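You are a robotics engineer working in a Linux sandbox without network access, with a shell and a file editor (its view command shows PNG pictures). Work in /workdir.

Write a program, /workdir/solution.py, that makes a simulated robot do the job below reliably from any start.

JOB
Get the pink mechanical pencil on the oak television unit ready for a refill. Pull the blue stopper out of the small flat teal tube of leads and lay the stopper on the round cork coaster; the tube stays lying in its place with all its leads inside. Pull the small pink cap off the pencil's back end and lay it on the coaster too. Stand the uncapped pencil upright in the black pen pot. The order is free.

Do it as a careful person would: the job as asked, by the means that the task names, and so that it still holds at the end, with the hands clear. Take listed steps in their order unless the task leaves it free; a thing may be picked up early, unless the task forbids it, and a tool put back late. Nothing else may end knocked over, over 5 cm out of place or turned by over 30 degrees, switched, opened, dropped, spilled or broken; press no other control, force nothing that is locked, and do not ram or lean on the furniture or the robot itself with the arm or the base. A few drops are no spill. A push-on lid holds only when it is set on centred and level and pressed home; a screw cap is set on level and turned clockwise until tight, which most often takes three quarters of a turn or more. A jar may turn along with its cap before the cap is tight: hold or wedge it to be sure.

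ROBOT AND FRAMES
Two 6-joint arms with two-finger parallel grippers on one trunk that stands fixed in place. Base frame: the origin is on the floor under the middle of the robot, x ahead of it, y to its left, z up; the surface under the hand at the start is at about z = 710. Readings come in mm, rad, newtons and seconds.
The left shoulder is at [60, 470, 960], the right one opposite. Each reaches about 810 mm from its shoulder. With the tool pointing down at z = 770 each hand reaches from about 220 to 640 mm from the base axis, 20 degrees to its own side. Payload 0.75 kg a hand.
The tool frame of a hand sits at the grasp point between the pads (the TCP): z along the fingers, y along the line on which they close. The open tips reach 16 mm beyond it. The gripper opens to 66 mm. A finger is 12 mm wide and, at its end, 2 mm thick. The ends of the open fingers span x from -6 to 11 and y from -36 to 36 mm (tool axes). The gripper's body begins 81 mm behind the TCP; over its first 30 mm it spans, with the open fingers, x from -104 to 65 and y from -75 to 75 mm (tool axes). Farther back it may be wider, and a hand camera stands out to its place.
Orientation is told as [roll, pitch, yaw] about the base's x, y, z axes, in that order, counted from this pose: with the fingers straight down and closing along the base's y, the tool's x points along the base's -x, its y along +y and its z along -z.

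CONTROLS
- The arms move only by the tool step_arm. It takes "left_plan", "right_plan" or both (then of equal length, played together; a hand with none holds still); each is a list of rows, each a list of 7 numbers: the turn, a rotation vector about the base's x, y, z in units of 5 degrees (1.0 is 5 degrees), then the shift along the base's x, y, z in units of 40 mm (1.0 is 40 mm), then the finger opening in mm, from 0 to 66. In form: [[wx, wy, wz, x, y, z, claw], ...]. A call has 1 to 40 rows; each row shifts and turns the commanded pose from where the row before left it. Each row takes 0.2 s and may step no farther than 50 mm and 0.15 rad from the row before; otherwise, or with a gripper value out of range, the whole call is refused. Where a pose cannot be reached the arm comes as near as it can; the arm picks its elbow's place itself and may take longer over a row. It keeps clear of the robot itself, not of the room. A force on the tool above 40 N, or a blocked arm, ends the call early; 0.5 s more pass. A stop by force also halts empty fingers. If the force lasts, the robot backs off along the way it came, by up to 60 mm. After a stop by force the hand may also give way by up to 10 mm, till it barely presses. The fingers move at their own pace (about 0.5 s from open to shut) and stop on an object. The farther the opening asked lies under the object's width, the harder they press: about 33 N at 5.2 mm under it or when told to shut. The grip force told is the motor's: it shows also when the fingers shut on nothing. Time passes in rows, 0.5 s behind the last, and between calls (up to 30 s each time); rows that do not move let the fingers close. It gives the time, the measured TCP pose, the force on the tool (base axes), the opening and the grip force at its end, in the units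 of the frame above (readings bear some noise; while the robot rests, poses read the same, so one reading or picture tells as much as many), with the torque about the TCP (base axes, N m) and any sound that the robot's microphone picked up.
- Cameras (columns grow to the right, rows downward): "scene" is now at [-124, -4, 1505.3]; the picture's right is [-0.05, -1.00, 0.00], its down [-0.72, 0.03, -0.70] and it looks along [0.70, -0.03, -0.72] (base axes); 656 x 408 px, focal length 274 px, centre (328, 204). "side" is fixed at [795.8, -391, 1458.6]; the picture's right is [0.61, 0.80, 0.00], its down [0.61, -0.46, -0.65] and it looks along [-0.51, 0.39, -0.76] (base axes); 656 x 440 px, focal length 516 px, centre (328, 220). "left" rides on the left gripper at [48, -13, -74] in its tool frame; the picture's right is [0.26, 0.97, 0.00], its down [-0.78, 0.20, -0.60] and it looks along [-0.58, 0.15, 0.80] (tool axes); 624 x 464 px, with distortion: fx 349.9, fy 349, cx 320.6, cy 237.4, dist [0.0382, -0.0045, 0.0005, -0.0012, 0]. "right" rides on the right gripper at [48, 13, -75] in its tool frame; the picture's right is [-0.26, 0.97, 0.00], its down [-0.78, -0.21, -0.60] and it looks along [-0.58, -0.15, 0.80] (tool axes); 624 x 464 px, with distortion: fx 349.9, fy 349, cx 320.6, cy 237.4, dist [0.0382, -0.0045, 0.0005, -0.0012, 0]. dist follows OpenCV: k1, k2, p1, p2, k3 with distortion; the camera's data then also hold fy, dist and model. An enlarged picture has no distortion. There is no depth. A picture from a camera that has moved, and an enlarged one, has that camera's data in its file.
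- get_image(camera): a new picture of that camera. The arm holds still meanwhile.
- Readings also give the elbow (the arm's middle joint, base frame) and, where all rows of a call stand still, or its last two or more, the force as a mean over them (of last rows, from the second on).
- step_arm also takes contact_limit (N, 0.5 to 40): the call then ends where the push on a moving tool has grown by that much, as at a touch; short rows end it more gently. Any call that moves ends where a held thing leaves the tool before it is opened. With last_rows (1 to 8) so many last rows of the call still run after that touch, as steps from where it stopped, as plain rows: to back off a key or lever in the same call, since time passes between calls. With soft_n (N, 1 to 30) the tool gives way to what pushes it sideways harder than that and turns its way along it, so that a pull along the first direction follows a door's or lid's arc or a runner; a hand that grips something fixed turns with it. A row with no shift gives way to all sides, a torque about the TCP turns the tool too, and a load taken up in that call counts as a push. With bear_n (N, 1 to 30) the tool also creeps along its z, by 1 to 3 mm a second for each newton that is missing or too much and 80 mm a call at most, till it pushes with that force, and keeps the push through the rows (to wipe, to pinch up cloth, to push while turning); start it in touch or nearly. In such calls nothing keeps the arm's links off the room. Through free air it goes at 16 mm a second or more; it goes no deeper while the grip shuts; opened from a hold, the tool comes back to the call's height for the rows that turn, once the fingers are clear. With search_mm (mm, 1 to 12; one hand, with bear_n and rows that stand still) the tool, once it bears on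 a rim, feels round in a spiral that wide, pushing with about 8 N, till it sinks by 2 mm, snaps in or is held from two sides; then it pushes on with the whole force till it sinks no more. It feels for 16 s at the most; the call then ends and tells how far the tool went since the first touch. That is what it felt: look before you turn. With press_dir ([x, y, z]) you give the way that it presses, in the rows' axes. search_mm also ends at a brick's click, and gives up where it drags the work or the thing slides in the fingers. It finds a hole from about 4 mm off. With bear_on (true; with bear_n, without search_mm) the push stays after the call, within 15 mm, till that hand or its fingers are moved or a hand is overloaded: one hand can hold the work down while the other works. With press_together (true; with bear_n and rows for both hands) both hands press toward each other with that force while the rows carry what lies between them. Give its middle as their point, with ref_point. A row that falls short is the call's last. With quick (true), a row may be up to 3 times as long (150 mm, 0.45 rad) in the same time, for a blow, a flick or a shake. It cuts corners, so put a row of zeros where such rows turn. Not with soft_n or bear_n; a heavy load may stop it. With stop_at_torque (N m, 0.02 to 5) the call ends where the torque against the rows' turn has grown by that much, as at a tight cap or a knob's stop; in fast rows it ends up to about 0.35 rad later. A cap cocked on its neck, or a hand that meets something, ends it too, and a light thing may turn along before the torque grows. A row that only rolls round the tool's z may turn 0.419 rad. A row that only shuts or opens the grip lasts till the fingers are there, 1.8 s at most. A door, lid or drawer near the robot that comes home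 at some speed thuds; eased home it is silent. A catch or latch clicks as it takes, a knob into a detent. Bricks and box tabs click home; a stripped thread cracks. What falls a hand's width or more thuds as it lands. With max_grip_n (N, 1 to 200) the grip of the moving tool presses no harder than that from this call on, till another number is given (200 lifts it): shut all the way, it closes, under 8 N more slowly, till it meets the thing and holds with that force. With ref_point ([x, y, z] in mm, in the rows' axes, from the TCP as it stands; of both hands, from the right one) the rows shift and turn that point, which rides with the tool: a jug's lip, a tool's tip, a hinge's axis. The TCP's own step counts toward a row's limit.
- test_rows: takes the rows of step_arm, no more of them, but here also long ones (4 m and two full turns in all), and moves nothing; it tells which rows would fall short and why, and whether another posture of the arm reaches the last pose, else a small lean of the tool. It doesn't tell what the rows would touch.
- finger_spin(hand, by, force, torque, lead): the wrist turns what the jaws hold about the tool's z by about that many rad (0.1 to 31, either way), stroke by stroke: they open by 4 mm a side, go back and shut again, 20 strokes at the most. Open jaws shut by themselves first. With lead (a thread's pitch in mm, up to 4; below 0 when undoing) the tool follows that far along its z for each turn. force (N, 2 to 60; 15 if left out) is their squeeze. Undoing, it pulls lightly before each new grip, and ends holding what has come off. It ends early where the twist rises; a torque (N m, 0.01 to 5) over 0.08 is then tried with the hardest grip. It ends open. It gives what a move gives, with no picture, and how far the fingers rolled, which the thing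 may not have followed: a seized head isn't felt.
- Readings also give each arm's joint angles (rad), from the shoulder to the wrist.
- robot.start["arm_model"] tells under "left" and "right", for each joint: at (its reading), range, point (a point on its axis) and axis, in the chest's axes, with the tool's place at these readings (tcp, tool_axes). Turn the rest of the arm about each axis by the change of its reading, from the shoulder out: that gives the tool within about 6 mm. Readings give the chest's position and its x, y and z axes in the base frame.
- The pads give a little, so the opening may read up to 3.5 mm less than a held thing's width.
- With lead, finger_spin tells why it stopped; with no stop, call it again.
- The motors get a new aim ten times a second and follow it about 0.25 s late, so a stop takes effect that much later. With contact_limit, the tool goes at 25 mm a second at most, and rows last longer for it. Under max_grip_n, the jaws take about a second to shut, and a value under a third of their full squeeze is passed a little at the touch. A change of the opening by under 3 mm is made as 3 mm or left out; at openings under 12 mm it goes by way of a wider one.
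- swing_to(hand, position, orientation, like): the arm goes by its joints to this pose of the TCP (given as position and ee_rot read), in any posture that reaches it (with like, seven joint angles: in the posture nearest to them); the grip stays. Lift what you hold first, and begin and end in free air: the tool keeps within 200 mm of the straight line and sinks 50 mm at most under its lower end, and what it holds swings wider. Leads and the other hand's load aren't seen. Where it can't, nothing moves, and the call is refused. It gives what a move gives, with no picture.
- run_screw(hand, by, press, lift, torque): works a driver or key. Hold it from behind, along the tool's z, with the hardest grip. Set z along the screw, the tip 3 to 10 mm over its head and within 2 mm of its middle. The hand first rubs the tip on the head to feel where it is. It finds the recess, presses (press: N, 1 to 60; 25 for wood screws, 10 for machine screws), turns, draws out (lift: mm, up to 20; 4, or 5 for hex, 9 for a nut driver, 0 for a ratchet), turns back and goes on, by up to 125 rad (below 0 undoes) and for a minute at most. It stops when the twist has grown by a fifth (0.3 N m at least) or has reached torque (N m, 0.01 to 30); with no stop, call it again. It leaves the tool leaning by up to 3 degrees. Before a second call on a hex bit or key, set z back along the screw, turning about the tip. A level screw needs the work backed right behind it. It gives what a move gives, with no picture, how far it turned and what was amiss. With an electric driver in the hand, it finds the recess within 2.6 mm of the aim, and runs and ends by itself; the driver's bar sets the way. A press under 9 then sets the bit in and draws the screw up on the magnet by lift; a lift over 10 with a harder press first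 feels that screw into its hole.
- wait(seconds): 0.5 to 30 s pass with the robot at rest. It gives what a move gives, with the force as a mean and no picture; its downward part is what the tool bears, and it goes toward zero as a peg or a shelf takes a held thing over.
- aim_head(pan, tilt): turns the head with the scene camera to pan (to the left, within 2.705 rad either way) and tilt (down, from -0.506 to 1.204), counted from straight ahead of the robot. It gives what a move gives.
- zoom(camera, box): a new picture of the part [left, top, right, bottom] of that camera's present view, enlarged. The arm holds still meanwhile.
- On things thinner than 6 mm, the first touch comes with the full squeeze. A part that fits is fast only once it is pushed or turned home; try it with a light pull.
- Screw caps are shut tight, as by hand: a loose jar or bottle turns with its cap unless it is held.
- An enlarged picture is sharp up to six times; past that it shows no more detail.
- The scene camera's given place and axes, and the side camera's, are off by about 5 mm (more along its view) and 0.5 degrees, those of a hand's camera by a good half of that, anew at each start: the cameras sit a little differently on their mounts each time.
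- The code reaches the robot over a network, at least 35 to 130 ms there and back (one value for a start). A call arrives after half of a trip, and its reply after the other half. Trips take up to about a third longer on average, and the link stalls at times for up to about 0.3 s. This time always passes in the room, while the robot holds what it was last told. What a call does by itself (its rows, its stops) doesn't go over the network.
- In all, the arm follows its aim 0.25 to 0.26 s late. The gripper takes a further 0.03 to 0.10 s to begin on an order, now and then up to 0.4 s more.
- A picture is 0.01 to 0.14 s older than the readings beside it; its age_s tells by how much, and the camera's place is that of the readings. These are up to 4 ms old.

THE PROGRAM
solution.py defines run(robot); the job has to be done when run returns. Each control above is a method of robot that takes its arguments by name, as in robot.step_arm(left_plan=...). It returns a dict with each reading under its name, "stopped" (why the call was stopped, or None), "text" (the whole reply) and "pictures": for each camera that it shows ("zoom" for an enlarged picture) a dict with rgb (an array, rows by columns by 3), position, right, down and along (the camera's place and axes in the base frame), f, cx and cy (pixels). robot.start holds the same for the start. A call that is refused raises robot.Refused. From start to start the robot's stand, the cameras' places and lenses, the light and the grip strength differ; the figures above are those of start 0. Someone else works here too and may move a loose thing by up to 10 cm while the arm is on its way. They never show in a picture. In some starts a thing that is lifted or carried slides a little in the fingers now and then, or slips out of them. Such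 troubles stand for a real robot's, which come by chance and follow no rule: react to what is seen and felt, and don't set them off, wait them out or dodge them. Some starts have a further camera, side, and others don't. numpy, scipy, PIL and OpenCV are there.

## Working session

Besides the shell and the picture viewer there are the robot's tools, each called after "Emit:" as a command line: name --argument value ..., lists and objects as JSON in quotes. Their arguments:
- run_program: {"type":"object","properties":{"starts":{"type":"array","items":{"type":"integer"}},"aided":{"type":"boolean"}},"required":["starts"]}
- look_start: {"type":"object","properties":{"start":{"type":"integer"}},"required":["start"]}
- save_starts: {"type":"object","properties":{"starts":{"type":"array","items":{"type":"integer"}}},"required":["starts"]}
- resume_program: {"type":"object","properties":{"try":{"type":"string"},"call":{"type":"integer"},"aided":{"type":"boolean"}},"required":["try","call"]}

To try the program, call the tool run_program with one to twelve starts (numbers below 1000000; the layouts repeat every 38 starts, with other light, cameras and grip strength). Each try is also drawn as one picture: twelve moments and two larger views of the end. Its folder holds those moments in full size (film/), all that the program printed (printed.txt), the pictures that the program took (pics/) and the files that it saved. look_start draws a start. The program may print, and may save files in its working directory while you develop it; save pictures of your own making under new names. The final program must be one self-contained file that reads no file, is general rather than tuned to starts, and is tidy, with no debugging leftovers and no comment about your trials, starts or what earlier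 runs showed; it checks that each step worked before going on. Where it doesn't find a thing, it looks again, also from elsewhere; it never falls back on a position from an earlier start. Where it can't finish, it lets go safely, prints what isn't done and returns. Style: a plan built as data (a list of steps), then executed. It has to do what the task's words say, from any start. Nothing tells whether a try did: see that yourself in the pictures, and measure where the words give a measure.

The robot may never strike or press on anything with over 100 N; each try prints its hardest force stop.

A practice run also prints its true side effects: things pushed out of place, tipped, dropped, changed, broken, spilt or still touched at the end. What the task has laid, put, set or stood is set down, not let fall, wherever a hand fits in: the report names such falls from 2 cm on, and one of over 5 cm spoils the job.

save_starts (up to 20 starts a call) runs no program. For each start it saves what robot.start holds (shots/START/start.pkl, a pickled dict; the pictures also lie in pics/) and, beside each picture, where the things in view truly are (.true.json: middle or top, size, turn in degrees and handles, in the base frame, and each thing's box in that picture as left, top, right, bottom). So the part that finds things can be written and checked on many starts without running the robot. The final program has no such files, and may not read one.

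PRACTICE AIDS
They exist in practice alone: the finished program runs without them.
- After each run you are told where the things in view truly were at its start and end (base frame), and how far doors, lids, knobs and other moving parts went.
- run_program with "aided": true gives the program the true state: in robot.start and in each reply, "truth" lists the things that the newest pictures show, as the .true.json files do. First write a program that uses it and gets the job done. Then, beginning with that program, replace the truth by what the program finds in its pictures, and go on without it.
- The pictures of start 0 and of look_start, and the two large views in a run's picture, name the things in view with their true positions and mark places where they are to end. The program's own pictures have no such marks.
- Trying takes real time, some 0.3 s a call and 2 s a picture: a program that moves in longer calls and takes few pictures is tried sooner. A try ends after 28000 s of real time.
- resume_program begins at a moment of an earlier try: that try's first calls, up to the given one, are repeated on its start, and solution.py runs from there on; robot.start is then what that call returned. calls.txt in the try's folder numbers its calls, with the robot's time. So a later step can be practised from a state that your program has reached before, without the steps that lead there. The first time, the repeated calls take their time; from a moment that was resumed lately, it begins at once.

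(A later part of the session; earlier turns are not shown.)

View /workdir/dev/o.png

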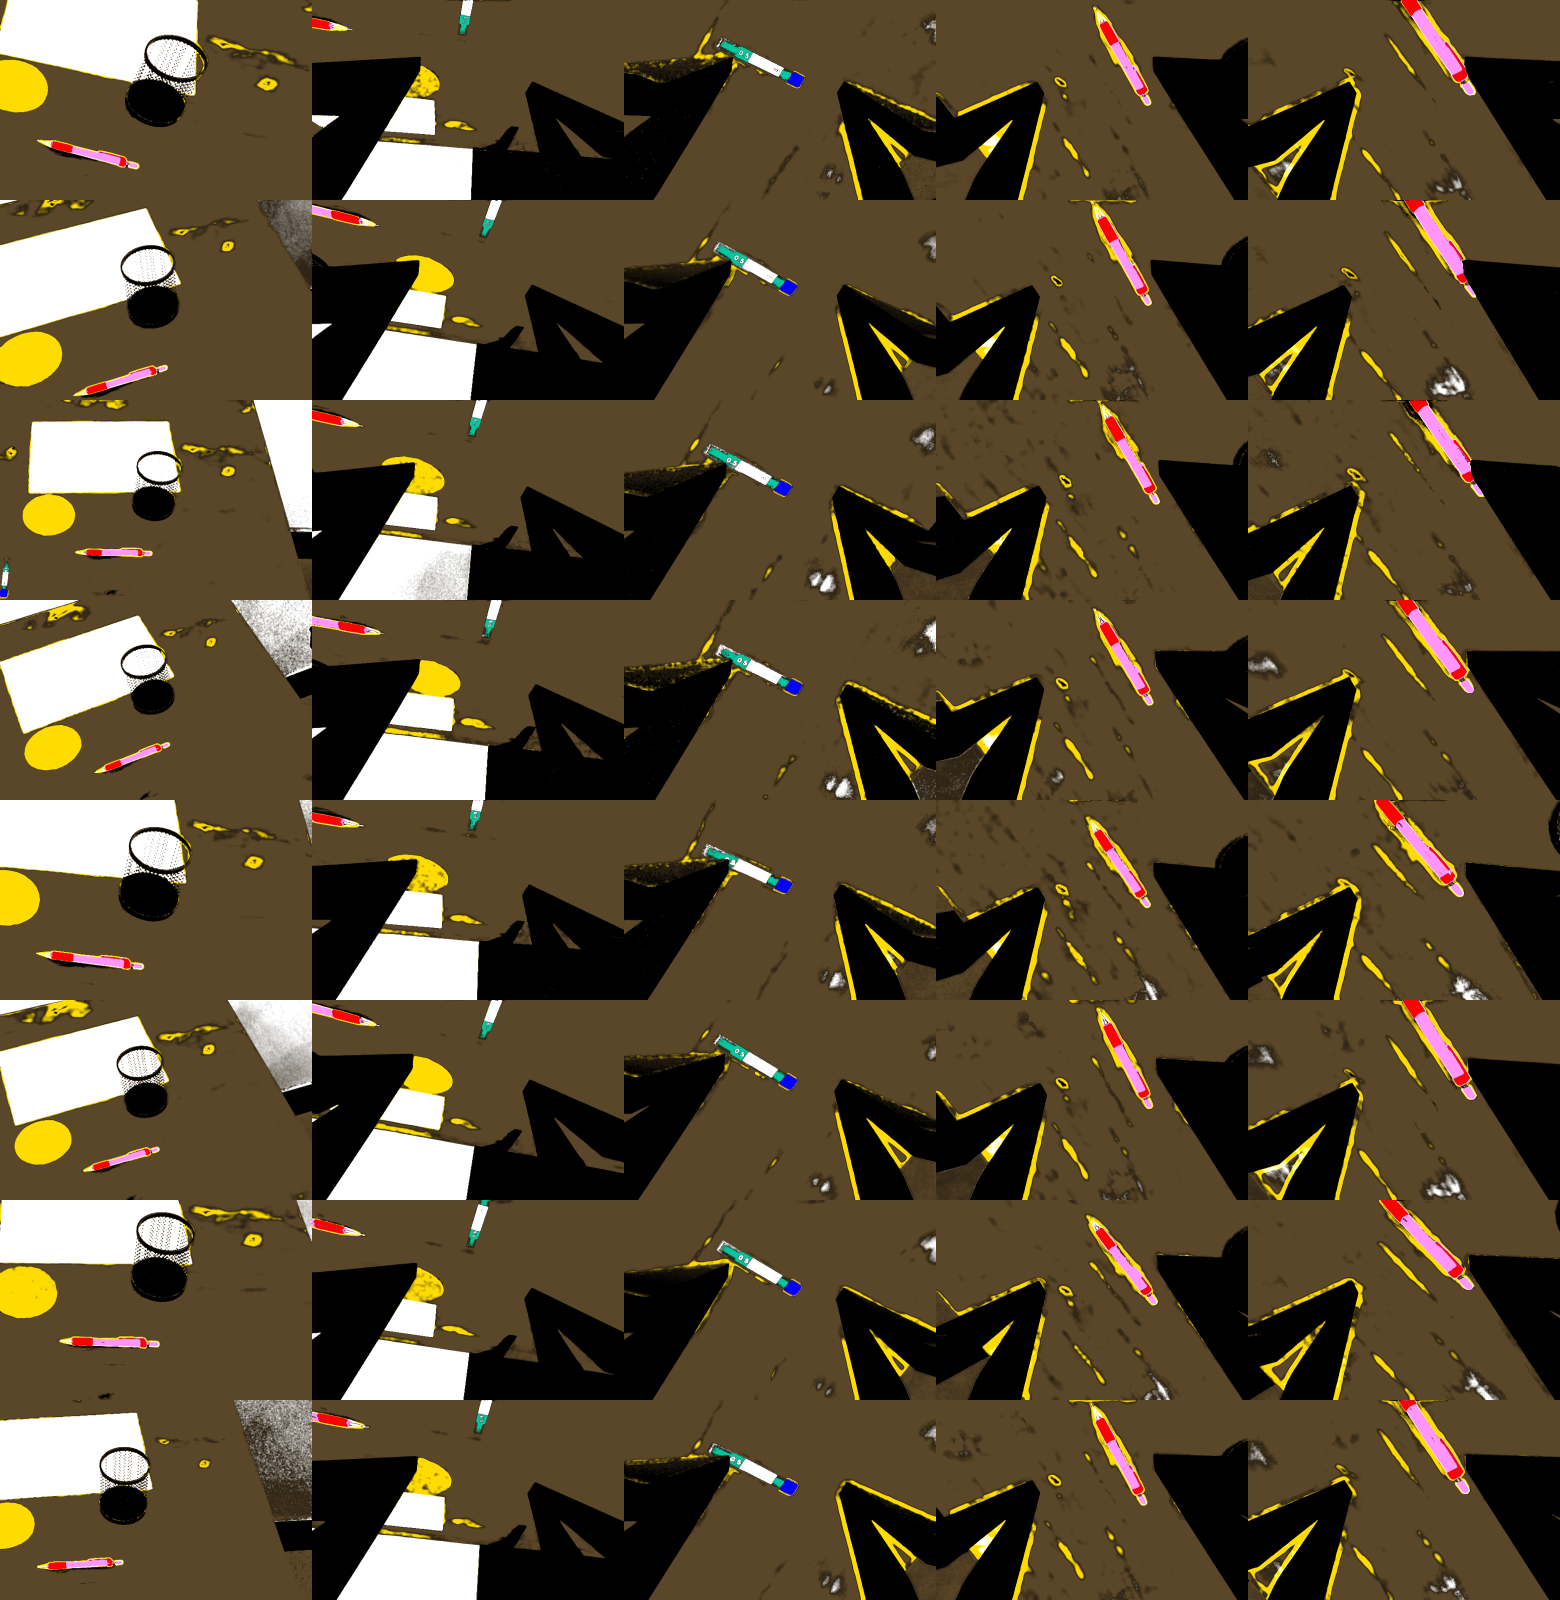

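```bash
cd /workdir; ls; ls src dev runs; wc -l src/* dev/*; cat src/a_head.py src/b_things.py
```

```text
dev
pics
runs
shots
solution.py
src
start0
dev:
a1.py
align.py
fit.py
lib.py
loc.py
meas.py
o.png
ramp.py
s.png
scenes0.png
scenes12.png
scenes24.png
scenes36.png
sheet.py
summ.py
tips.py
tv.py
v1.py

runs:
003_start0
004_start0
004_start4
005_start0
005_start8
006_start0
006_start8
007_start0
007_start8
008_start11
008_start13
008_start28
008_start3
008_start31
008_start34
008_start6
008_start7

src:
a_head.py
b_things.py
c_vision.py
      75 src/a_head.py
      39 src/b_things.py
     256 src/c_vision.py
      16 dev/a1.py
      53 dev/align.py
      19 dev/fit.py
      76 dev/lib.py
      22 dev/loc.py
      13 dev/meas.py
    3489 dev/o.png
      16 dev/ramp.py
    9646 dev/s.png
   13941 dev/scenes0.png
   14805 dev/scenes12.png
   14637 dev/scenes24.png
    2322 dev/scenes36.png
      10 dev/sheet.py
      18 dev/summ.py
      31 dev/tips.py
      32 dev/tv.py
      12 dev/v1.py
   59528 total
"""Get a mechanical pencil ready for a refill, with two soft arms that read their own pose only roughly.

The head camera maps the table top. Each hand finds its true pose by matching the wood grain in its own
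camera against that map, and lines up on a thing by fitting the thing's outline just before it grips.
Lengths are in mm and angles in rad. Poses are 4 x 4 matrices in the frame of the map.
"""
from dataclasses import dataclass
from itertools import product

import cv2
import numpy as np
from scipy.spatial.transform import Rotation

TOP = 710.0
DEG = np.pi / 180


class Trouble(Exception):
    """A step did not work out; it may be tried again after a fresh look."""


# ---------------------------------------------------------------- poses

def shift(x=0.0, y=0.0, z=0.0):
    pose = np.eye(4)
    pose[:3, 3] = x, y, z
    return pose


def about_y(angle):
    c, s = np.cos(angle), np.sin(angle)
    return np.array([[c, 0, s, 0], [0, 1, 0, 0], [-s, 0, c, 0], [0, 0, 0, 1]])


def about_z(angle):
    c, s = np.cos(angle), np.sin(angle)
    return np.array([[c, -s, 0, 0], [s, c, 0, 0], [0, 0, 1, 0], [0, 0, 0, 1]])


def lying(x, y, heading=0.0, z=TOP):
    return shift(x, y, z) @ about_z(heading)


def heading_of(pose):
    return np.arctan2(pose[1, 0], pose[0, 0])


def wrap(angle):
    return (angle + np.pi) % (2 * np.pi) - np.pi


def apply(pose, points):
    return np.asarray(points) @ pose[:3, :3].T + pose[:3, 3]


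def nudged(pose, twist):
    """The pose shifted by twist[:3] and turned about its own origin by twist[3:], in base axes."""
    moved = pose.copy()
    moved[:3, :3] = Rotation.from_rotvec(twist[3:]).as_matrix() @ pose[:3, :3]
    moved[:3, 3] += twist[:3]
    return moved


def twist_between(start, end):
    return np.r_[end[:3, 3] - start[:3, 3], Rotation.from_matrix(end[:3, :3] @ start[:3, :3].T).as_rotvec()]


def distance(a, b):
    """Between the origins of two poses, seen from above."""
    return np.linalg.norm(a[:2, 3] - b[:2, 3])


norm, inverse = np.linalg.norm, np.linalg.inv


# ---------------------------------------------------------------- the things

def block(back, front, width, low, high):
    return np.array(list(product((back, front), (-width / 2, width / 2), (low, high))))


def rod(back, front, diameter, height):
    turn = np.arange(12) * np.pi / 6
    return np.array([(x, diameter / 2 * np.cos(a), height + diameter / 2 * np.sin(a))
                     for x in (back, front) for a in turn])


def disc(radius, height):
    turn = np.arange(24) * np.pi / 12
    return np.array([(radius * np.cos(a), radius * np.sin(a), z) for z in (0, height) for a in turn])


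@dataclass(frozen=True, eq=False)
class Thing:
    """Its origin is on the surface under its middle; x runs along it, toward the end that bears a cap."""
    name: str
    length: float
    width: float
    height: float
    parts: tuple = ()       # convex pieces as (colour, corners); the first one's colour is searched for
    seat: float = 0.0       # where along x the middle of its cap sits


TUBE = Thing("lead tube", 64.5, 11.5, 6.0, seat=37.8, parts=(
    ("teal", block(-32.2, -4.8, 11, 0, 6)), ("white", block(-4.8, 23.6, 9, 5.9, 6)),
    ("teal", block(23.6, 32.2, 11, 0, 6))))
STOPPER = Thing("stopper", 11.0, 11.5, 6.0, parts=(("blue", block(-5.4, 5.4, 11.4, 0.2, 5.8)),))
PENCIL = Thing("pencil", 128.0, 10.0, 11.0, seat=69.5, parts=(
    ("pink", rod(-16.5, 49, 9.3, 5.3)), ("red", rod(-44.5, -16.5, 10.7, 5.4)), ("red", rod(49, 58.5, 9.8, 5.2))))
CAP = Thing("pencil cap", 14.0, 7.5, 8.0, parts=(("pink", rod(-7, 6, 7.4, 4.6)),))
COASTER = Thing("coaster", 100.0, 100.0, 6.0, parts=(("cork", disc(50, 6)),))
POT = Thing("pen pot", 80.0, 80.0, 98.0)
```

```bash
cd /workdir; cat src/c_vision.py
```

```text
# ---------------------------------------------------------------- seeing

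MAP_X, MAP_Y = (260, 880), (-400, 400)      # the mapped part of the top, at 1 mm a cell


def blur(image, sigma):
    return cv2.GaussianBlur(image, (0, 0), sigma)


def ramp(value, low, high):
    return np.clip((value - low) / (high - low), 0, 1)


def shrunk(mask, size):
    return cv2.erode(mask.astype(np.uint8), np.ones((size, size), np.uint8)) > 0


def cells(xs, ys, z=TOP):
    return np.stack(np.broadcast_arrays(np.asarray(xs, float)[:, None], np.asarray(ys, float)[None], z), -1)


MAP_CELLS = cells(np.arange(*MAP_X), np.arange(*MAP_Y))


def woody(rgb):
    r, g, b = np.moveaxis(rgb.astype(np.float32), -1, 0)
    return (r > 1.08 * g) & (g > 1.3 * b) & (r > 45)


def red_gain(rgb):
    """The factor on red that brings oak, with or without glare on it, to a tint of zero."""
    r, g, b = rgb[woody(rgb)].astype(np.float32).T
    return float(np.median((1.76 * g - 0.76 * b) / r))


def colour_layers(rgb, gain):
    """For each colour, +1 where a pixel shows it, -1 where it doesn't, and 0 where the black robot hides it."""
    r, g, b = np.moveaxis(blur(rgb.astype(np.float32), 0.7), -1, 0)
    oak = woody(rgb)
    r, level = r * gain, np.median(g[oak]) if oak.any() else 90.0
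    r, g, b = r / level, g / level, b / level
    tint = (r - 1.76 * g + 0.76 * b) / (g + 0.12)
    pale = b / (g + 0.05)
    blue = ramp((b - np.maximum(r, g)) / (g + 0.3), 0.1, 0.3)
    warm = ramp(r - b, -0.05, 0.05) * ramp(r, 0.45, 0.6)
    red = ramp(tint, 0.6, 0.9) * warm
    pink = ramp(tint, 0.11, 0.2) * warm * ramp(pale, 0.6, 0.72) * (1 - red)
    teal = ramp(-tint, 0.1, 0.2) * ramp(g, 0.3, 0.42) * (1 - blue)
    plain = np.clip(1 - blue - red - pink - teal, 0, 1)
    white = plain * ramp(pale, 0.68, 0.8) * ramp(g, 0.85, 1.1)
    seen = np.maximum(ramp(r, 0.55, 0.75), 1 - plain)
    speckle = blur(np.abs(g - blur(g, 2.5)), 5) / blur(g, 5)
    cork = (ramp(blur(pale, 2), 0.44, 0.52) * ramp(blur(tint, 2), -0.02, 0.04) * ramp(speckle, 0.02, 0.035)
            * ramp(-blur(pale, 2), -0.85, -0.78) * seen)
    layers = {"blue": 2 * blue - seen, "red": 2 * red - seen, "pink": 2 * pink + red - seen,
              "teal": 2 * teal + 0.7 * white - seen, "white": 2 * white + 0.3 * teal - seen, "cork": 2 * cork - seen,
              "black": 1 - 2 * seen, "oak": plain * seen * (1 - white) * (1 - cork), "light": np.log(r + 0.1)}
    return {name: layer.astype(np.float32) for name, layer in layers.items()}


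class View:
    """A picture, its colours and the pose of its camera."""

    def __init__(self, picture, gain):
        self.picture = picture
        self.layers = colour_layers(picture["rgb"], gain)
        self.pose = np.eye(4)
        self.pose[:3] = np.column_stack([picture[key] for key in ("right", "down", "along", "position")])
        self.pose[:3, :3] = Rotation.from_matrix(self.pose[:3, :3]).as_matrix()

    def project(self, points):
        """Columns and rows of points; those beside or behind the camera land far outside the picture."""
        p = self.picture
        x, y, z = np.moveaxis(apply(inverse(self.pose), points), -1, 0)
        x, y = (np.clip(v / np.maximum(z, 1.0), -2, 2) for v in (x, y))
        if p.get("dist") is not None:
            k1, k2, p1, p2, _ = p["dist"]
            rr = x * x + y * y
            stretch = 1 + k1 * rr + k2 * rr * rr
            x, y = (x * stretch + 2 * p1 * x * y + p2 * (rr + 2 * x * x),
                    y * stretch + 2 * p2 * x * y + p1 * (rr + 2 * y * y))
        return ((p["cx"] - 0.5 + p["f"] * x).astype(np.float32),
                (p["cy"] - 0.5 + p.get("fy", p["f"]) * y).astype(np.float32))

    def sample(self, points, *names):
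        """The layers at a grid of points, and last a mask of the points that the picture shows."""
        u, v = self.project(points)
        rows, columns = self.picture["rgb"].shape[:2]
        shown = (u > 1) & (u < columns - 2) & (v > 1) & (v < rows - 2)
        return [cv2.remap(self.layers[name], u, v, cv2.INTER_LINEAR) * shown for name in names] + [shown]

    def match(self, parts, poses):
        """For each pose, the colour evidence within the parts' outlines, as a share of their area.

        The evidence is summed along each outline by Green's theorem, from running sums of the picture's rows.
        """
        total, area = np.zeros(len(poses)), 1e-6
        usual = poses[len(poses) // 2]
        for colour, corners in parts:
            key = "sum of " + colour
            if key not in self.layers:
                layer = self.layers[colour].copy()
                layer[[0, -1]] = 0
                self.layers[key] = np.cumsum(layer, axis=1) - layer / 2
            flat = np.column_stack(self.project(apply(usual, corners)))
            ring = corners[cv2.convexHull(flat, returnPoints=False)[:, 0]]
            area += cv2.contourArea(cv2.convexHull(flat))
            outline = np.vstack([np.linspace(a, b, int(norm(b - a) / 1.2) + 1, endpoint=False)
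                                 for a, b in zip(ring, np.roll(ring, -1, axis=0))])
            u, v = self.project(outline @ poses[:, :3, :3].transpose(0, 2, 1) + poses[:, None, :3, 3])
            sums = cv2.remap(self.layers[key], u, v, cv2.INTER_LINEAR, borderMode=cv2.BORDER_REPLICATE)
            total += (sums * (np.roll(v, -1, axis=1) - np.roll(v, 1, axis=1))).sum(axis=1) / 2
        return total / area

    def fit(self, parts, place, spans):
        """The pose place(a, b, c) that matches best, with a, b and c searched within their spans; and its match."""
        grid = np.array(list(product(np.linspace(-1, 1, 7), repeat=3)))
        best, spans = np.zeros(3), np.array(spans, float)
        for _ in range(5):
            tried = best + grid * spans
            matches = self.match(parts, np.array([place(*values) for values in tried]))
            pick = np.argmax(matches - 1e-4 * norm(grid, axis=1))
            best, spans = tried[pick], spans * 0.42
        return place(*best), matches[pick]

    def locate(self, parts, guess, span=8.0, turn=12 * DEG):
        """Fits a lying thing near a guess."""
        return self.fit(parts, lambda x, y, a: guess @ shift(x, y) @ about_z(a), (span, span, turn))

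    def blobs(self, colour, z):
        """Patches of a colour on the top, the largest first, as poses that point along them, with their areas."""
        layer, _ = self.sample(MAP_CELLS + (0, 0, z - TOP), colour)
        mask = (layer > 0.3).astype(np.uint8)
        count, labels = cv2.connectedComponents(cv2.morphologyEx(mask, cv2.MORPH_CLOSE, np.ones((5, 5), np.uint8)))
        sizes = np.bincount(labels[mask > 0], minlength=count)
        found = []
        for label in np.argsort(-sizes)[:4]:
            if sizes[label] >= 20:
                points = MAP_CELLS[labels == label][:, :2]
                long_way = np.linalg.eigh(np.cov(points.T))[1][:, 1]
                found.append(lying(*points.mean(axis=0), np.arctan2(long_way[1], long_way[0])))
        return found

    def search(self, parts):
        """Fits of a lying thing, anywhere in the picture, as (pose, match)."""
        colour, corners = parts[0]
        x, _, z = corners.mean(axis=0)
        return [self.locate(parts, blob @ about_z(turn) @ shift(-x), turn=20 * DEG)
                for blob in self.blobs(colour, TOP + z) for turn in (0, np.pi)]


def grain(light, mask, sigma):
    """The brightness pattern of about this size, from the masked cells alone."""
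    weight = mask.astype(np.float32)
    fine, coarse = (blur(light * weight, s) / (blur(weight, s) + 1e-4) for s in (sigma, 4 * sigma))
    return fine - coarse


class TableMap:
    """The top seen from above, put together from the head camera's views."""

    def __init__(self, views):
        self.views = views
        self.light, self.oak, self.cork, self.black, self.shown = self.merged(TOP, "light", "oak", "cork", "black")

    def merged(self, z, *names):
        samples = [view.sample(MAP_CELLS + (0, 0, z - TOP), *names) for view in self.views]
        weights = [cv2.distanceTransform(sample[-1].astype(np.uint8), cv2.DIST_L2, 3) for sample in samples]
        total = sum(weights)
        return [sum(sample[i] * weight for sample, weight in zip(samples, weights)) / np.maximum(total, 1e-3)
                for i in range(len(names))] + [total > 0]

    @staticmethod
    def ringed(layer, inner, outer):
        """At each cell, the layer's mean over a ring around it."""
        radius = np.hypot(*np.mgrid[-outer:outer + 1, -outer:outer + 1])
        ring = ((radius >= inner) & (radius <= outer)).astype(np.float32)
        return cv2.filter2D(layer, -1, ring / ring.sum(), borderType=cv2.BORDER_CONSTANT)

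    @staticmethod
    def peak(score):
        cell = np.unravel_index(np.argmax(score), score.shape)
        return lying(*MAP_CELLS[cell][:2]), score[cell]

    def find_coaster(self):
        cork, _ = self.merged(TOP + 5, "cork")
        return self.peak((self.ringed(cork, 0, 49) - self.ringed(cork, 53, 62)) / 2)

    def find_pot(self):
        """A black floor under a black rim that stands out from what lies on both sides of it."""
        light, _ = self.merged(TOP + POT.height - 2, "light")
        rim = np.minimum(self.ringed(light, 30, 34), self.ringed(light, 43, 46)) - self.ringed(light, 37, 40)
        return self.peak(np.clip(self.ringed(self.black, 0, 38), 0, 1) * rim)

    def align(self, view, tip, sigmas):
        """Moves a hand's view until its grain matches the map's.

        Gives the fingertip pose that goes with it, the match, and the covariance of that pose.
        """
        mount = inverse(tip) @ view.pose
        eye = view.pose[:3, 3]
        near = norm(MAP_CELLS[::4, ::4] - eye, axis=2) < min(3.0 * (eye[2] - TOP), 420)
        rows, columns = np.nonzero(view.sample(MAP_CELLS[::4, ::4])[0] & near)
        if len(rows) < 150:
            return tip, 0.0, None
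        window = np.s_[4 * rows.min():4 * rows.max(), 4 * columns.min():4 * columns.max()]
        near = norm(MAP_CELLS[window] - eye, axis=2) < min(3.0 * (eye[2] - TOP), 420)
        for sigma in sigmas:
            step = 2 if sigma > 2 else 1
            points, mapped, usable, bare = (a[window][::step, ::step] for a in (
                MAP_CELLS, self.light, self.shown & (self.black < 0), self.oak > 0.6))
            for _ in range(5):
                light, oak, black, shown = view.sample(points, "light", "oak", "black")
                mask = shown & usable & near[::step, ::step] & (black < 0)
                mask = shrunk(mask if sigma > 3 else mask & bare & (oak > 0.6), 5)
                inner = shrunk(mask, 3)
                if inner.sum() * step ** 2 < 1500:
                    return tip, 0.0, None
                here, there = grain(light, mask, sigma / step), grain(mapped, mask, sigma / step)
                here *= there[inner].std() / here[inner].std()
                gx, gy = (slope[inner] for slope in np.gradient((here + there) / 2, step))
                ray = points[inner] - view.pose[:3, 3]
                slope = np.column_stack([gx, gy, -(gx * ray[:, 0] + gy * ray[:, 1]) / ray[:, 2]])
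                jacobian = np.hstack([slope, np.cross(points[inner] - tip[:3, 3], slope)])
                error = (here - there)[inner]
                weight = 1 / (1 + (error / (2 * error.std())) ** 2)
                normal = jacobian.T @ (jacobian * weight[:, None])
                damping = np.diag([1, 1, 1, 1e4, 1e4, 1e4]) * np.trace(normal[:3, :3]) * (1e-3 if sigma > 3 else 1e-5)
                tip = nudged(tip, np.linalg.solve(normal + damping, jacobian.T @ (error * weight)))
                view.pose = tip @ mount
        return tip, np.corrcoef(here[inner], there[inner])[0, 1], 150 * error.var() * inverse(normal + damping)


def fingertip_mount(views, mount, opening):
    """The camera's pose against the fingertips, corrected by where the fingers' corners show in these views."""
    xs, ys = np.arange(-12, 20, 0.1), np.arange(-9, 9, 0.1)
    corners, aims = [], []
    for side in (-1, 1):
        points = cells(xs, side * (opening / 2 + ys), 0.0)
        lights = []
        for view in views:
            view.pose = mount
            lights.append(np.exp(view.sample(points, "light")[0]))
        light = np.median(lights, axis=0)
        finger = light < (np.percentile(light, 5) + np.median(light[:, :20])) / 2
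        _, labels, stats, _ = cv2.connectedComponentsWithStats(finger.astype(np.uint8))
        finger = labels == 1 + np.argmax(stats[1:, cv2.CC_STAT_AREA])
        top = np.nonzero(finger.sum(axis=1) > 8)[0].max()
        inner = np.median(np.argmax(finger[max(top - 70, 0):max(top - 20, 1)], axis=1))
        corners.append((xs[top], side * (opening / 2 + ys[int(inner)]), 0.0))
        aims.append((4.8, side * opening / 2, 0.0))
    corners, aims, eye = np.array(corners), np.array(aims), mount[:3, 3]
    scale = opening / norm(corners[1] - corners[0])
    return shift(*(aims.mean(axis=0) - scale * (corners.mean(axis=0) - eye) - eye)) @ mount
```

```bash
cd /workdir; cat dev/lib.py; cat dev/tv.py; cat dev/sheet.py
```

```text
import numpy as np, pickle
from scipy.spatial.transform import Rotation as Rot
R0=np.diag([-1.,1.,-1.])
def rpy2R(e): return Rot.from_euler('xyz',e).as_matrix()@R0
def rv(v): return Rot.from_rotvec(v).as_matrix()
def vec(R): return Rot.from_matrix(R).as_rotvec()
def toolR(az,lean):
    """az: azimuth of the tool's +x (camera side); lean>0: camera side up"""
    return rv([0,0,np.radians(az)-np.pi])@rv([0,np.radians(lean),0])@R0
class Kin:
    def __init__(s,m,chest):
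        k=[0,1,3,4,5,6]
        s.q0=np.array(m['at'])[k]; s.rng=np.array(m['range'])[k]; s.pt=np.array(m['point'])[k]+chest
        s.ax=np.array(m['axis'])[k]; s.ax/=np.linalg.norm(s.ax,axis=1)[:,None]
        s.p=np.array(m['tcp'])+chest; s.R=Rot.from_matrix(np.array(m['tool_axes']).T).as_matrix()
    def fk(s,q):
        R=np.eye(3); t=np.zeros(3); A=[];P=[]
        for a,p,d in zip(s.ax,s.pt,q-s.q0):
            A.append(R@a);P.append(R@p+t)
            r=rv(a*d); t=t+R@(p-r@p); R=R@r
        p=R@s.p+t; A=np.array(A);P=np.array(P)
        return p,R@s.R,np.vstack([np.cross(A,p-P).T,A.T])
    def ik(s,p,R,q):
        q=np.array(q,float)
        for i in range(100):
            a,B,J=s.fk(q); e=np.r_[(p-a)/200,vec(R@B.T)]; J=J.copy(); J[:3]/=200
            if np.linalg.norm(e)<1e-5: break
            d=np.linalg.solve(J.T@J+1e-4*np.eye(6),J.T@e); q=np.clip(q+d/max(1,abs(d).max()/0.3),s.rng[:,0],s.rng[:,1])
        return q,np.linalg.norm(e)*200
def proj(p,X):
    d=np.array(X,float)-p['position']; z=d@p['along']
    return np.stack([p['cx']+p['f']*(d@p['right'])/z,p['cy']+p['f']*(d@p['down'])/z],-1)
class Dev:
    def __init__(s,robot):
        s.r=robot; s.last=robot.start; s.log=[]
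        s.cmd={h:s.pose(h) for h in('left','right')}; s.claw={'left':66,'right':66}
    def pose(s,h): return np.array(s.last[h+'_position']),rpy2R(s.last[h+'_ee_rot'])
    def rec(s,kind,r,**k): s.log.append(dict(kind=kind,r=r,last={a:b for a,b in s.last.items() if a!='pictures'},cmd=dict(s.cmd),**k))
    def go(s,h,p,R=None,claw=None,n=None,still=0,**kw):
        p0,Ra=s.cmd[h]; R=Ra if R is None else R; p=np.array(p,float)
        if claw is not None: s.claw[h]=claw
        w=vec(R@Ra.T); d=p-p0
        n=n or int(max(1,np.ceil(np.linalg.norm(d)/25),np.ceil(np.linalg.norm(w)/0.12)))
        rows=[[*(np.degrees(w)/5/n),*(d/40/n),s.claw[h]]]*n+[[0,0,0,0,0,0,s.claw[h]]]*still
        s.last=s.r.step_arm(**{h+'_plan':rows},**kw); s.cmd[h]=(p,R); s.rec('move',s.last,h=h)
        return s.show(h)
    def show(s,h):
        a,B=s.pose(h); p,R=s.cmd[h]
        if 0: print(h[0],'%.1f'%s.last['clock'],'cmd',p.round(1),'err',(a-p).round(1),np.degrees(vec(B@R.T)).round(1),'F',s.last[h+'_contact_force'],s.last[h+'_opening'],s.last['stopped'] or '')
    def pic(s,cam):
        r=s.r.get_image(camera=cam); s.rec('pic',r,cam=cam); return r['pictures'][cam]
    def zoom(s,cam,X,w,p):
        u=proj(p,X); h=w*p['rgb'].shape[0]/p['rgb'].shape[1]
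        r=s.r.zoom(camera=cam,box=[int(u[0]-w/2),int(u[1]-h/2),int(u[0]+w/2),int(u[1]+h/2)]); s.rec('zoom',r,cam=cam); return r['pictures']['zoom']
    def save(s): pickle.dump(dict(start=s.r.start,log=s.log),open('log.pkl','wb'))
def Rz(a): c,s=np.cos(a),np.sin(a); return np.array([[c,-s,0],[s,c,0],[0,0,1.]])
def Ry(a): c,s=np.cos(a),np.sin(a); return np.array([[c,0,s],[0,1.,0],[-s,0,c]])
class AK:
    def __init__(s,m,chest):
        pt=np.array(m['point'])+chest; s.S=pt[1]; s.sg=np.sign(m['axis'][0][2])
        u,f=pt[3]-pt[1],pt[5]-pt[3]; s.L1,s.L2=np.linalg.norm(u),np.linalg.norm(f); s.L3=np.linalg.norm(m['tcp']+chest-pt[5])
        s.b=np.arccos(u[2]/s.L1)-m['at'][1]
    def fk(s,q):
        A=Rz(s.sg*q[0]); F=A@Ry(q[1]+q[2]); R=F@Rz(s.sg*q[3])@Ry(q[4])@Rz(s.sg*q[5])
        return s.S+s.L1*(A@Ry(q[1]+s.b))[:,2]+s.L2*F[:,2]+s.L3*R[:,2],R
    def ik(s,p,R):
        w=p-s.L3*R[:,2]-s.S; d=np.linalg.norm(w); az=np.arctan2(w[1],w[0])
        e=np.arccos(np.clip((d*d-s.L1**2-s.L2**2)/(2*s.L1*s.L2),-1,1))
        q2=np.arccos(w[2]/d)-np.arctan2(s.L2*np.sin(e),s.L1+s.L2*np.cos(e))-s.b; q3=e+s.b
        W=(Rz(az)@Ry(q2+q3)).T@R
        return np.array([s.sg*az,q2,q3,s.sg*np.arctan2(W[1,2],W[0,2]),np.arccos(W[2,2]),s.sg*np.arctan2(W[2,1],-W[2,0])])
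def goq(D,K,h,q1):
    p0,Ra=D.cmd[h]; q0=K.ik(p0,Ra); n=int(min(40,max(1,np.ceil(abs((q1-q0)*[2.5,2.5,2.5,1.5,1.5,1.5]).max()/.1)))); rows=[]
    for i in range(1,n+1):
        p,R=K.fk(q0+(q1-q0)*i/n); rows.append([*np.degrees(vec(R@Ra.T))/5,*(p-p0)/40,D.claw[h]]); p0,Ra=p,R
    D.last=D.r.step_arm(**{h+'_plan':rows}); D.cmd[h]=(p0,Ra); D.rec('move',D.last,h=h)
import sys,pickle,time
exec(open('src/a_head.py').read()+open('src/b_things.py').read()+open('src/c_vision.py').read())
np.set_printoptions(linewidth=200,suppress=True,precision=1)
def paint(v):
    L=v.layers; o=np.zeros(L['blue'].shape+(3,),np.float32)
    o+=(L['oak'][...,None]*[90,70,40]).astype(np.float32)
    for k,c in dict(blue=(0,0,255),red=(255,0,0),pink=(255,150,255),teal=(0,200,160),white=(255,255,255),cork=(255,220,0)).items(): o+=np.clip(L[k],0,1)[...,None]*np.float32(c)
    return np.clip(o,0,255).astype(np.uint8)
def xyh(p): return np.r_[p[:2,3],heading_of(p)/DEG]
def readpose(last,h):
    T=np.eye(4); T[:3,:3]=Rotation.from_euler('xyz',last[h+'_ee_rot']).as_matrix()@np.diag([-1,1,-1]); T[:3,3]=last[h+'_position']; return T
def capped(b,c): return b.parts+tuple((k,x+(b.seat,0,0)) for k,x in c.parts)
if __name__=='__main__':
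  rows=[]
  for n in (3,7,11,28,31,34,6,13):
    L=pickle.load(open(f'runs/008_start{n}/log.pkl','rb'))
    Z=[e['r']['pictures']['zoom'] for e in L['log'] if e['kind']=='zoom']; g=red_gain(np.vstack([z['rgb'] for z in Z]))
    t=time.time(); M=TableMap([View(z,g) for z in Z]); c,cs=M.find_coaster(); p,ps=M.find_pot()
    F={th.name:max((f for v in M.views for f in v.search(parts)),key=lambda f:f[1]) for th,parts in((TUBE,capped(TUBE,STOPPER)),(PENCIL,capped(PENCIL,CAP)))}
    print(n,'gain %.2f'%g,'coaster',c[:2,3],'%.2f'%cs,'pot',p[:2,3],'%.2f'%ps,[(xyh(a).round(1).tolist(),round(float(b),2)) for a,b in F.values()],'%.1fs'%(time.time()-t))
    ims=[paint(M.views[3])]
    for h,th,cp in(('left',TUBE,STOPPER),('right',PENCIL,CAP)):
        E=[e for e in L['log'] if e['kind']=='pic' and e['cam']==h]; g=red_gain(E[0]['r']['pictures'][h]['rgb'])
        V=[View(e['r']['pictures'][h],g) for e in E]; tips=[readpose(e['last'],h)@shift(3.3,0,16) for e in E]
        m0=inverse(tips[0])@V[0].pose; m=fingertip_mount(V,m0,66); out=''
        for v,tp in zip(V,tips):
            t=time.time(); v.pose=tp@m; a,cc,cov=M.align(v,tp,(8,5,2.5,1.5,1))
            f=v.locate(capped(th,cp),F[th.name][0]); out+=' | cc %.2f'%cc+(' sd %.1f %.2f'%(np.sqrt(np.diag(cov)[:3].max()),np.sqrt(np.diag(cov)[3:].max())/DEG) if cov is not None else '')+' %s %.2f'%(xyh(inverse(F[th.name][0])@f[0]),f[1])
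        print('   ',h[0],(m-m0)[:3,3],out)
        ims+=[paint(v) for v in V[1:]]
    rows.append(np.hstack([cv2.resize(i,(312,200),interpolation=cv2.INTER_AREA) for i in ims]))
  cv2.imwrite('dev/o.png',np.vstack(rows)[...,::-1])
import sys
from PIL import Image,ImageDraw
out=sys.argv[1]; cols=int(sys.argv[2]); w=int(sys.argv[3]); fs=sys.argv[4:]
ims=[Image.open(f).convert('RGB') for f in fs]
ims=[im.resize((w,int(im.height*w/im.width)),Image.LANCZOS) for im in ims]
h=max(im.height for im in ims)
W=Image.new('RGB',(w*cols,h*((len(ims)+cols-1)//cols)))
for i,(im,f) in enumerate(zip(ims,fs)):
    ImageDraw.Draw(im).text((3,3),f.split('/')[-1],fill=(255,255,0)); W.paste(im,((i%cols)*w,(i//cols)*h))
W.save(out)
```

View /workdir/start0/pics/000_scene.png

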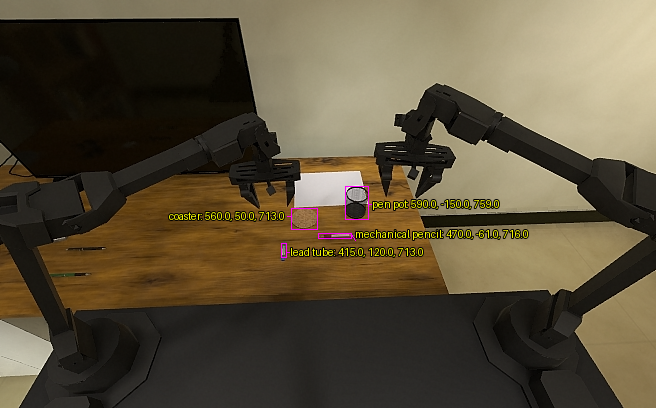

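View /workdir/start0/pics/000_side.png

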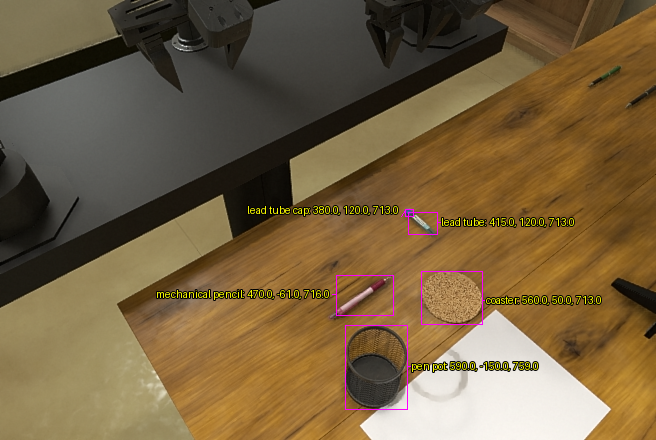

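```bash
cd /workdir; cat solution.py | sed -n 77,200p; cat shots/0/pics/*scene.true.json | head -c 3000; ls shots/0 shots/0/pics runs/008_start3 runs/008_start3/pics
```

```text
def run(robot):
    D=Dev(robot); s=robot.start
    T={t['name']:np.array(t['centre']) for t in s['truth']}
    o=T['lead tube']-[415,120,713]
    K={h:AK(s['arm_model'][h],np.array(s['chest position'])) for h in('left','right')}
    def go(h,P,R): goq(D,K[h],h,K[h].ik(np.array(P,float),R))
    go('left',(300,380,950),toolR(180,0)); go('right',(300,-380,950),toolR(180,0))
    sc=D.pic('scene')
    for X in ((400,160,710),(400,-160,710),(640,160,710),(640,-160,710)): D.zoom('scene',X,135,sc)
    go('left',(380,120,900),toolR(180,0)); D.pic('left')
    go('left',o+(400,120,840),toolR(180,-20)); D.pic('left')
    go('left',o+(390,130,840),toolR(0-70,30))
    go('left',o+(390,130,765),toolR(0-70,30)); D.pic('left')
    go('left',o+(390,130,860),toolR(0-70,30)); go('left',(300,380,950),toolR(180,0))
    go('right',(380,-100,900),toolR(180,0)); D.pic('right')
    go('right',o+(440,-90,900),toolR(80,25)); go('right',o+(440,-90,830),toolR(75,28)); D.pic('right')
    go('right',o+(435,-110,775),toolR(70,30)); D.pic('right')
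    go('right',o+(435,-110,900),toolR(70,30))
    D.save()
{"time_s": 0.0, "things": [{"name": "lead tube", "centre": [415.0, 120.0, 713.0], "size": [12.0, 6.0, 71.0], "yaw": -90.0, "tilt": 90, "foot_top_z": [710.0, 716.0], "box": [281, 243, 286, 257]}, {"name": "pink pencil button", "centre": [469.0, -129.0, 715.0], "handles": [[470.0, -140.0, 715.0]], "moves": "slides", "axis": [0.0, 1.0, 0.01], "now": -0.0, "shut_open": [0.0, 3.0]}, {"name": "mechanical pencil", "centre": [470.0, -61.0, 716.0], "size": [13.0, 11.0, 122.0], "yaw": 0.0, "tilt": 90, "foot_top_z": [708.0, 723.0], "box": [318, 233, 351, 238]}, {"name": "pen pot", "centre": [590.0, -150.0, 759.0], "size": [80.0, 80.0, 98.0], "yaw": -90.0, "tilt": 0, "foot_top_z": [710.0, 808.0], "box": [345, 186, 368, 219]}, {"name": "lead tube cap", "centre": [380.0, 120.0, 713.0], "size": [12.0, 6.0, 11.0], "yaw": -90.0, "tilt": 90, "foot_top_z": [710.0, 716.0]}, {"name": "fine pencil lead", "centre": [416.0, 118.0, 712.0], "size": [1.0, 1.0, 60.0], "yaw": -90.0, "tilt": 90, "foot_top_z": [712.0, 712.0]}, {"name": "coaster", "centre": [560.0, 50.0, 713.0], "size": [100.0, 100.0, 6.0], "yaw": -90.0, "tilt": 0, "foot_top_z": [710.0, 716.0], "box": [291, 208, 317, 229]}, {"name": "pencil cap", "centre": [469.0, -133.0, 715.0], "size": [8.0, 8.0, 14.0], "yaw": 0.0, "tilt": 90, "foot_top_z": [710.0, 720.0]}]}runs/008_start3:
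calls.txt
film
film.png
log.pkl
pics
printed.txt
solution.py

runs/008_start3/pics:
000_left.json
000_left.png
000_right.json
000_right.png
000_scene.json
000_scene.png
000_side.json
000_side.png
004_scene.json
004_scene.png
005_zoom.json
005_zoom.png
006_zoom.json
006_zoom.png
007_zoom.json
007_zoom.png
008_zoom.json
008_zoom.png
010_left.json
010_left.png
013_left.json
013_left.png
017_left.json
017_left.png
023_right.json
023_right.png
027_right.json
027_right.png
029_right.json
029_right.png

shots/0:
pics
start.pkl

shots/0/pics:
000_left.json
000_left.png
000_left.true.json
000_right.json
000_right.png
000_right.true.json
000_scene.json
000_scene.png
000_scene.true.json
000_side.json
000_side.png
000_side.true.json
```

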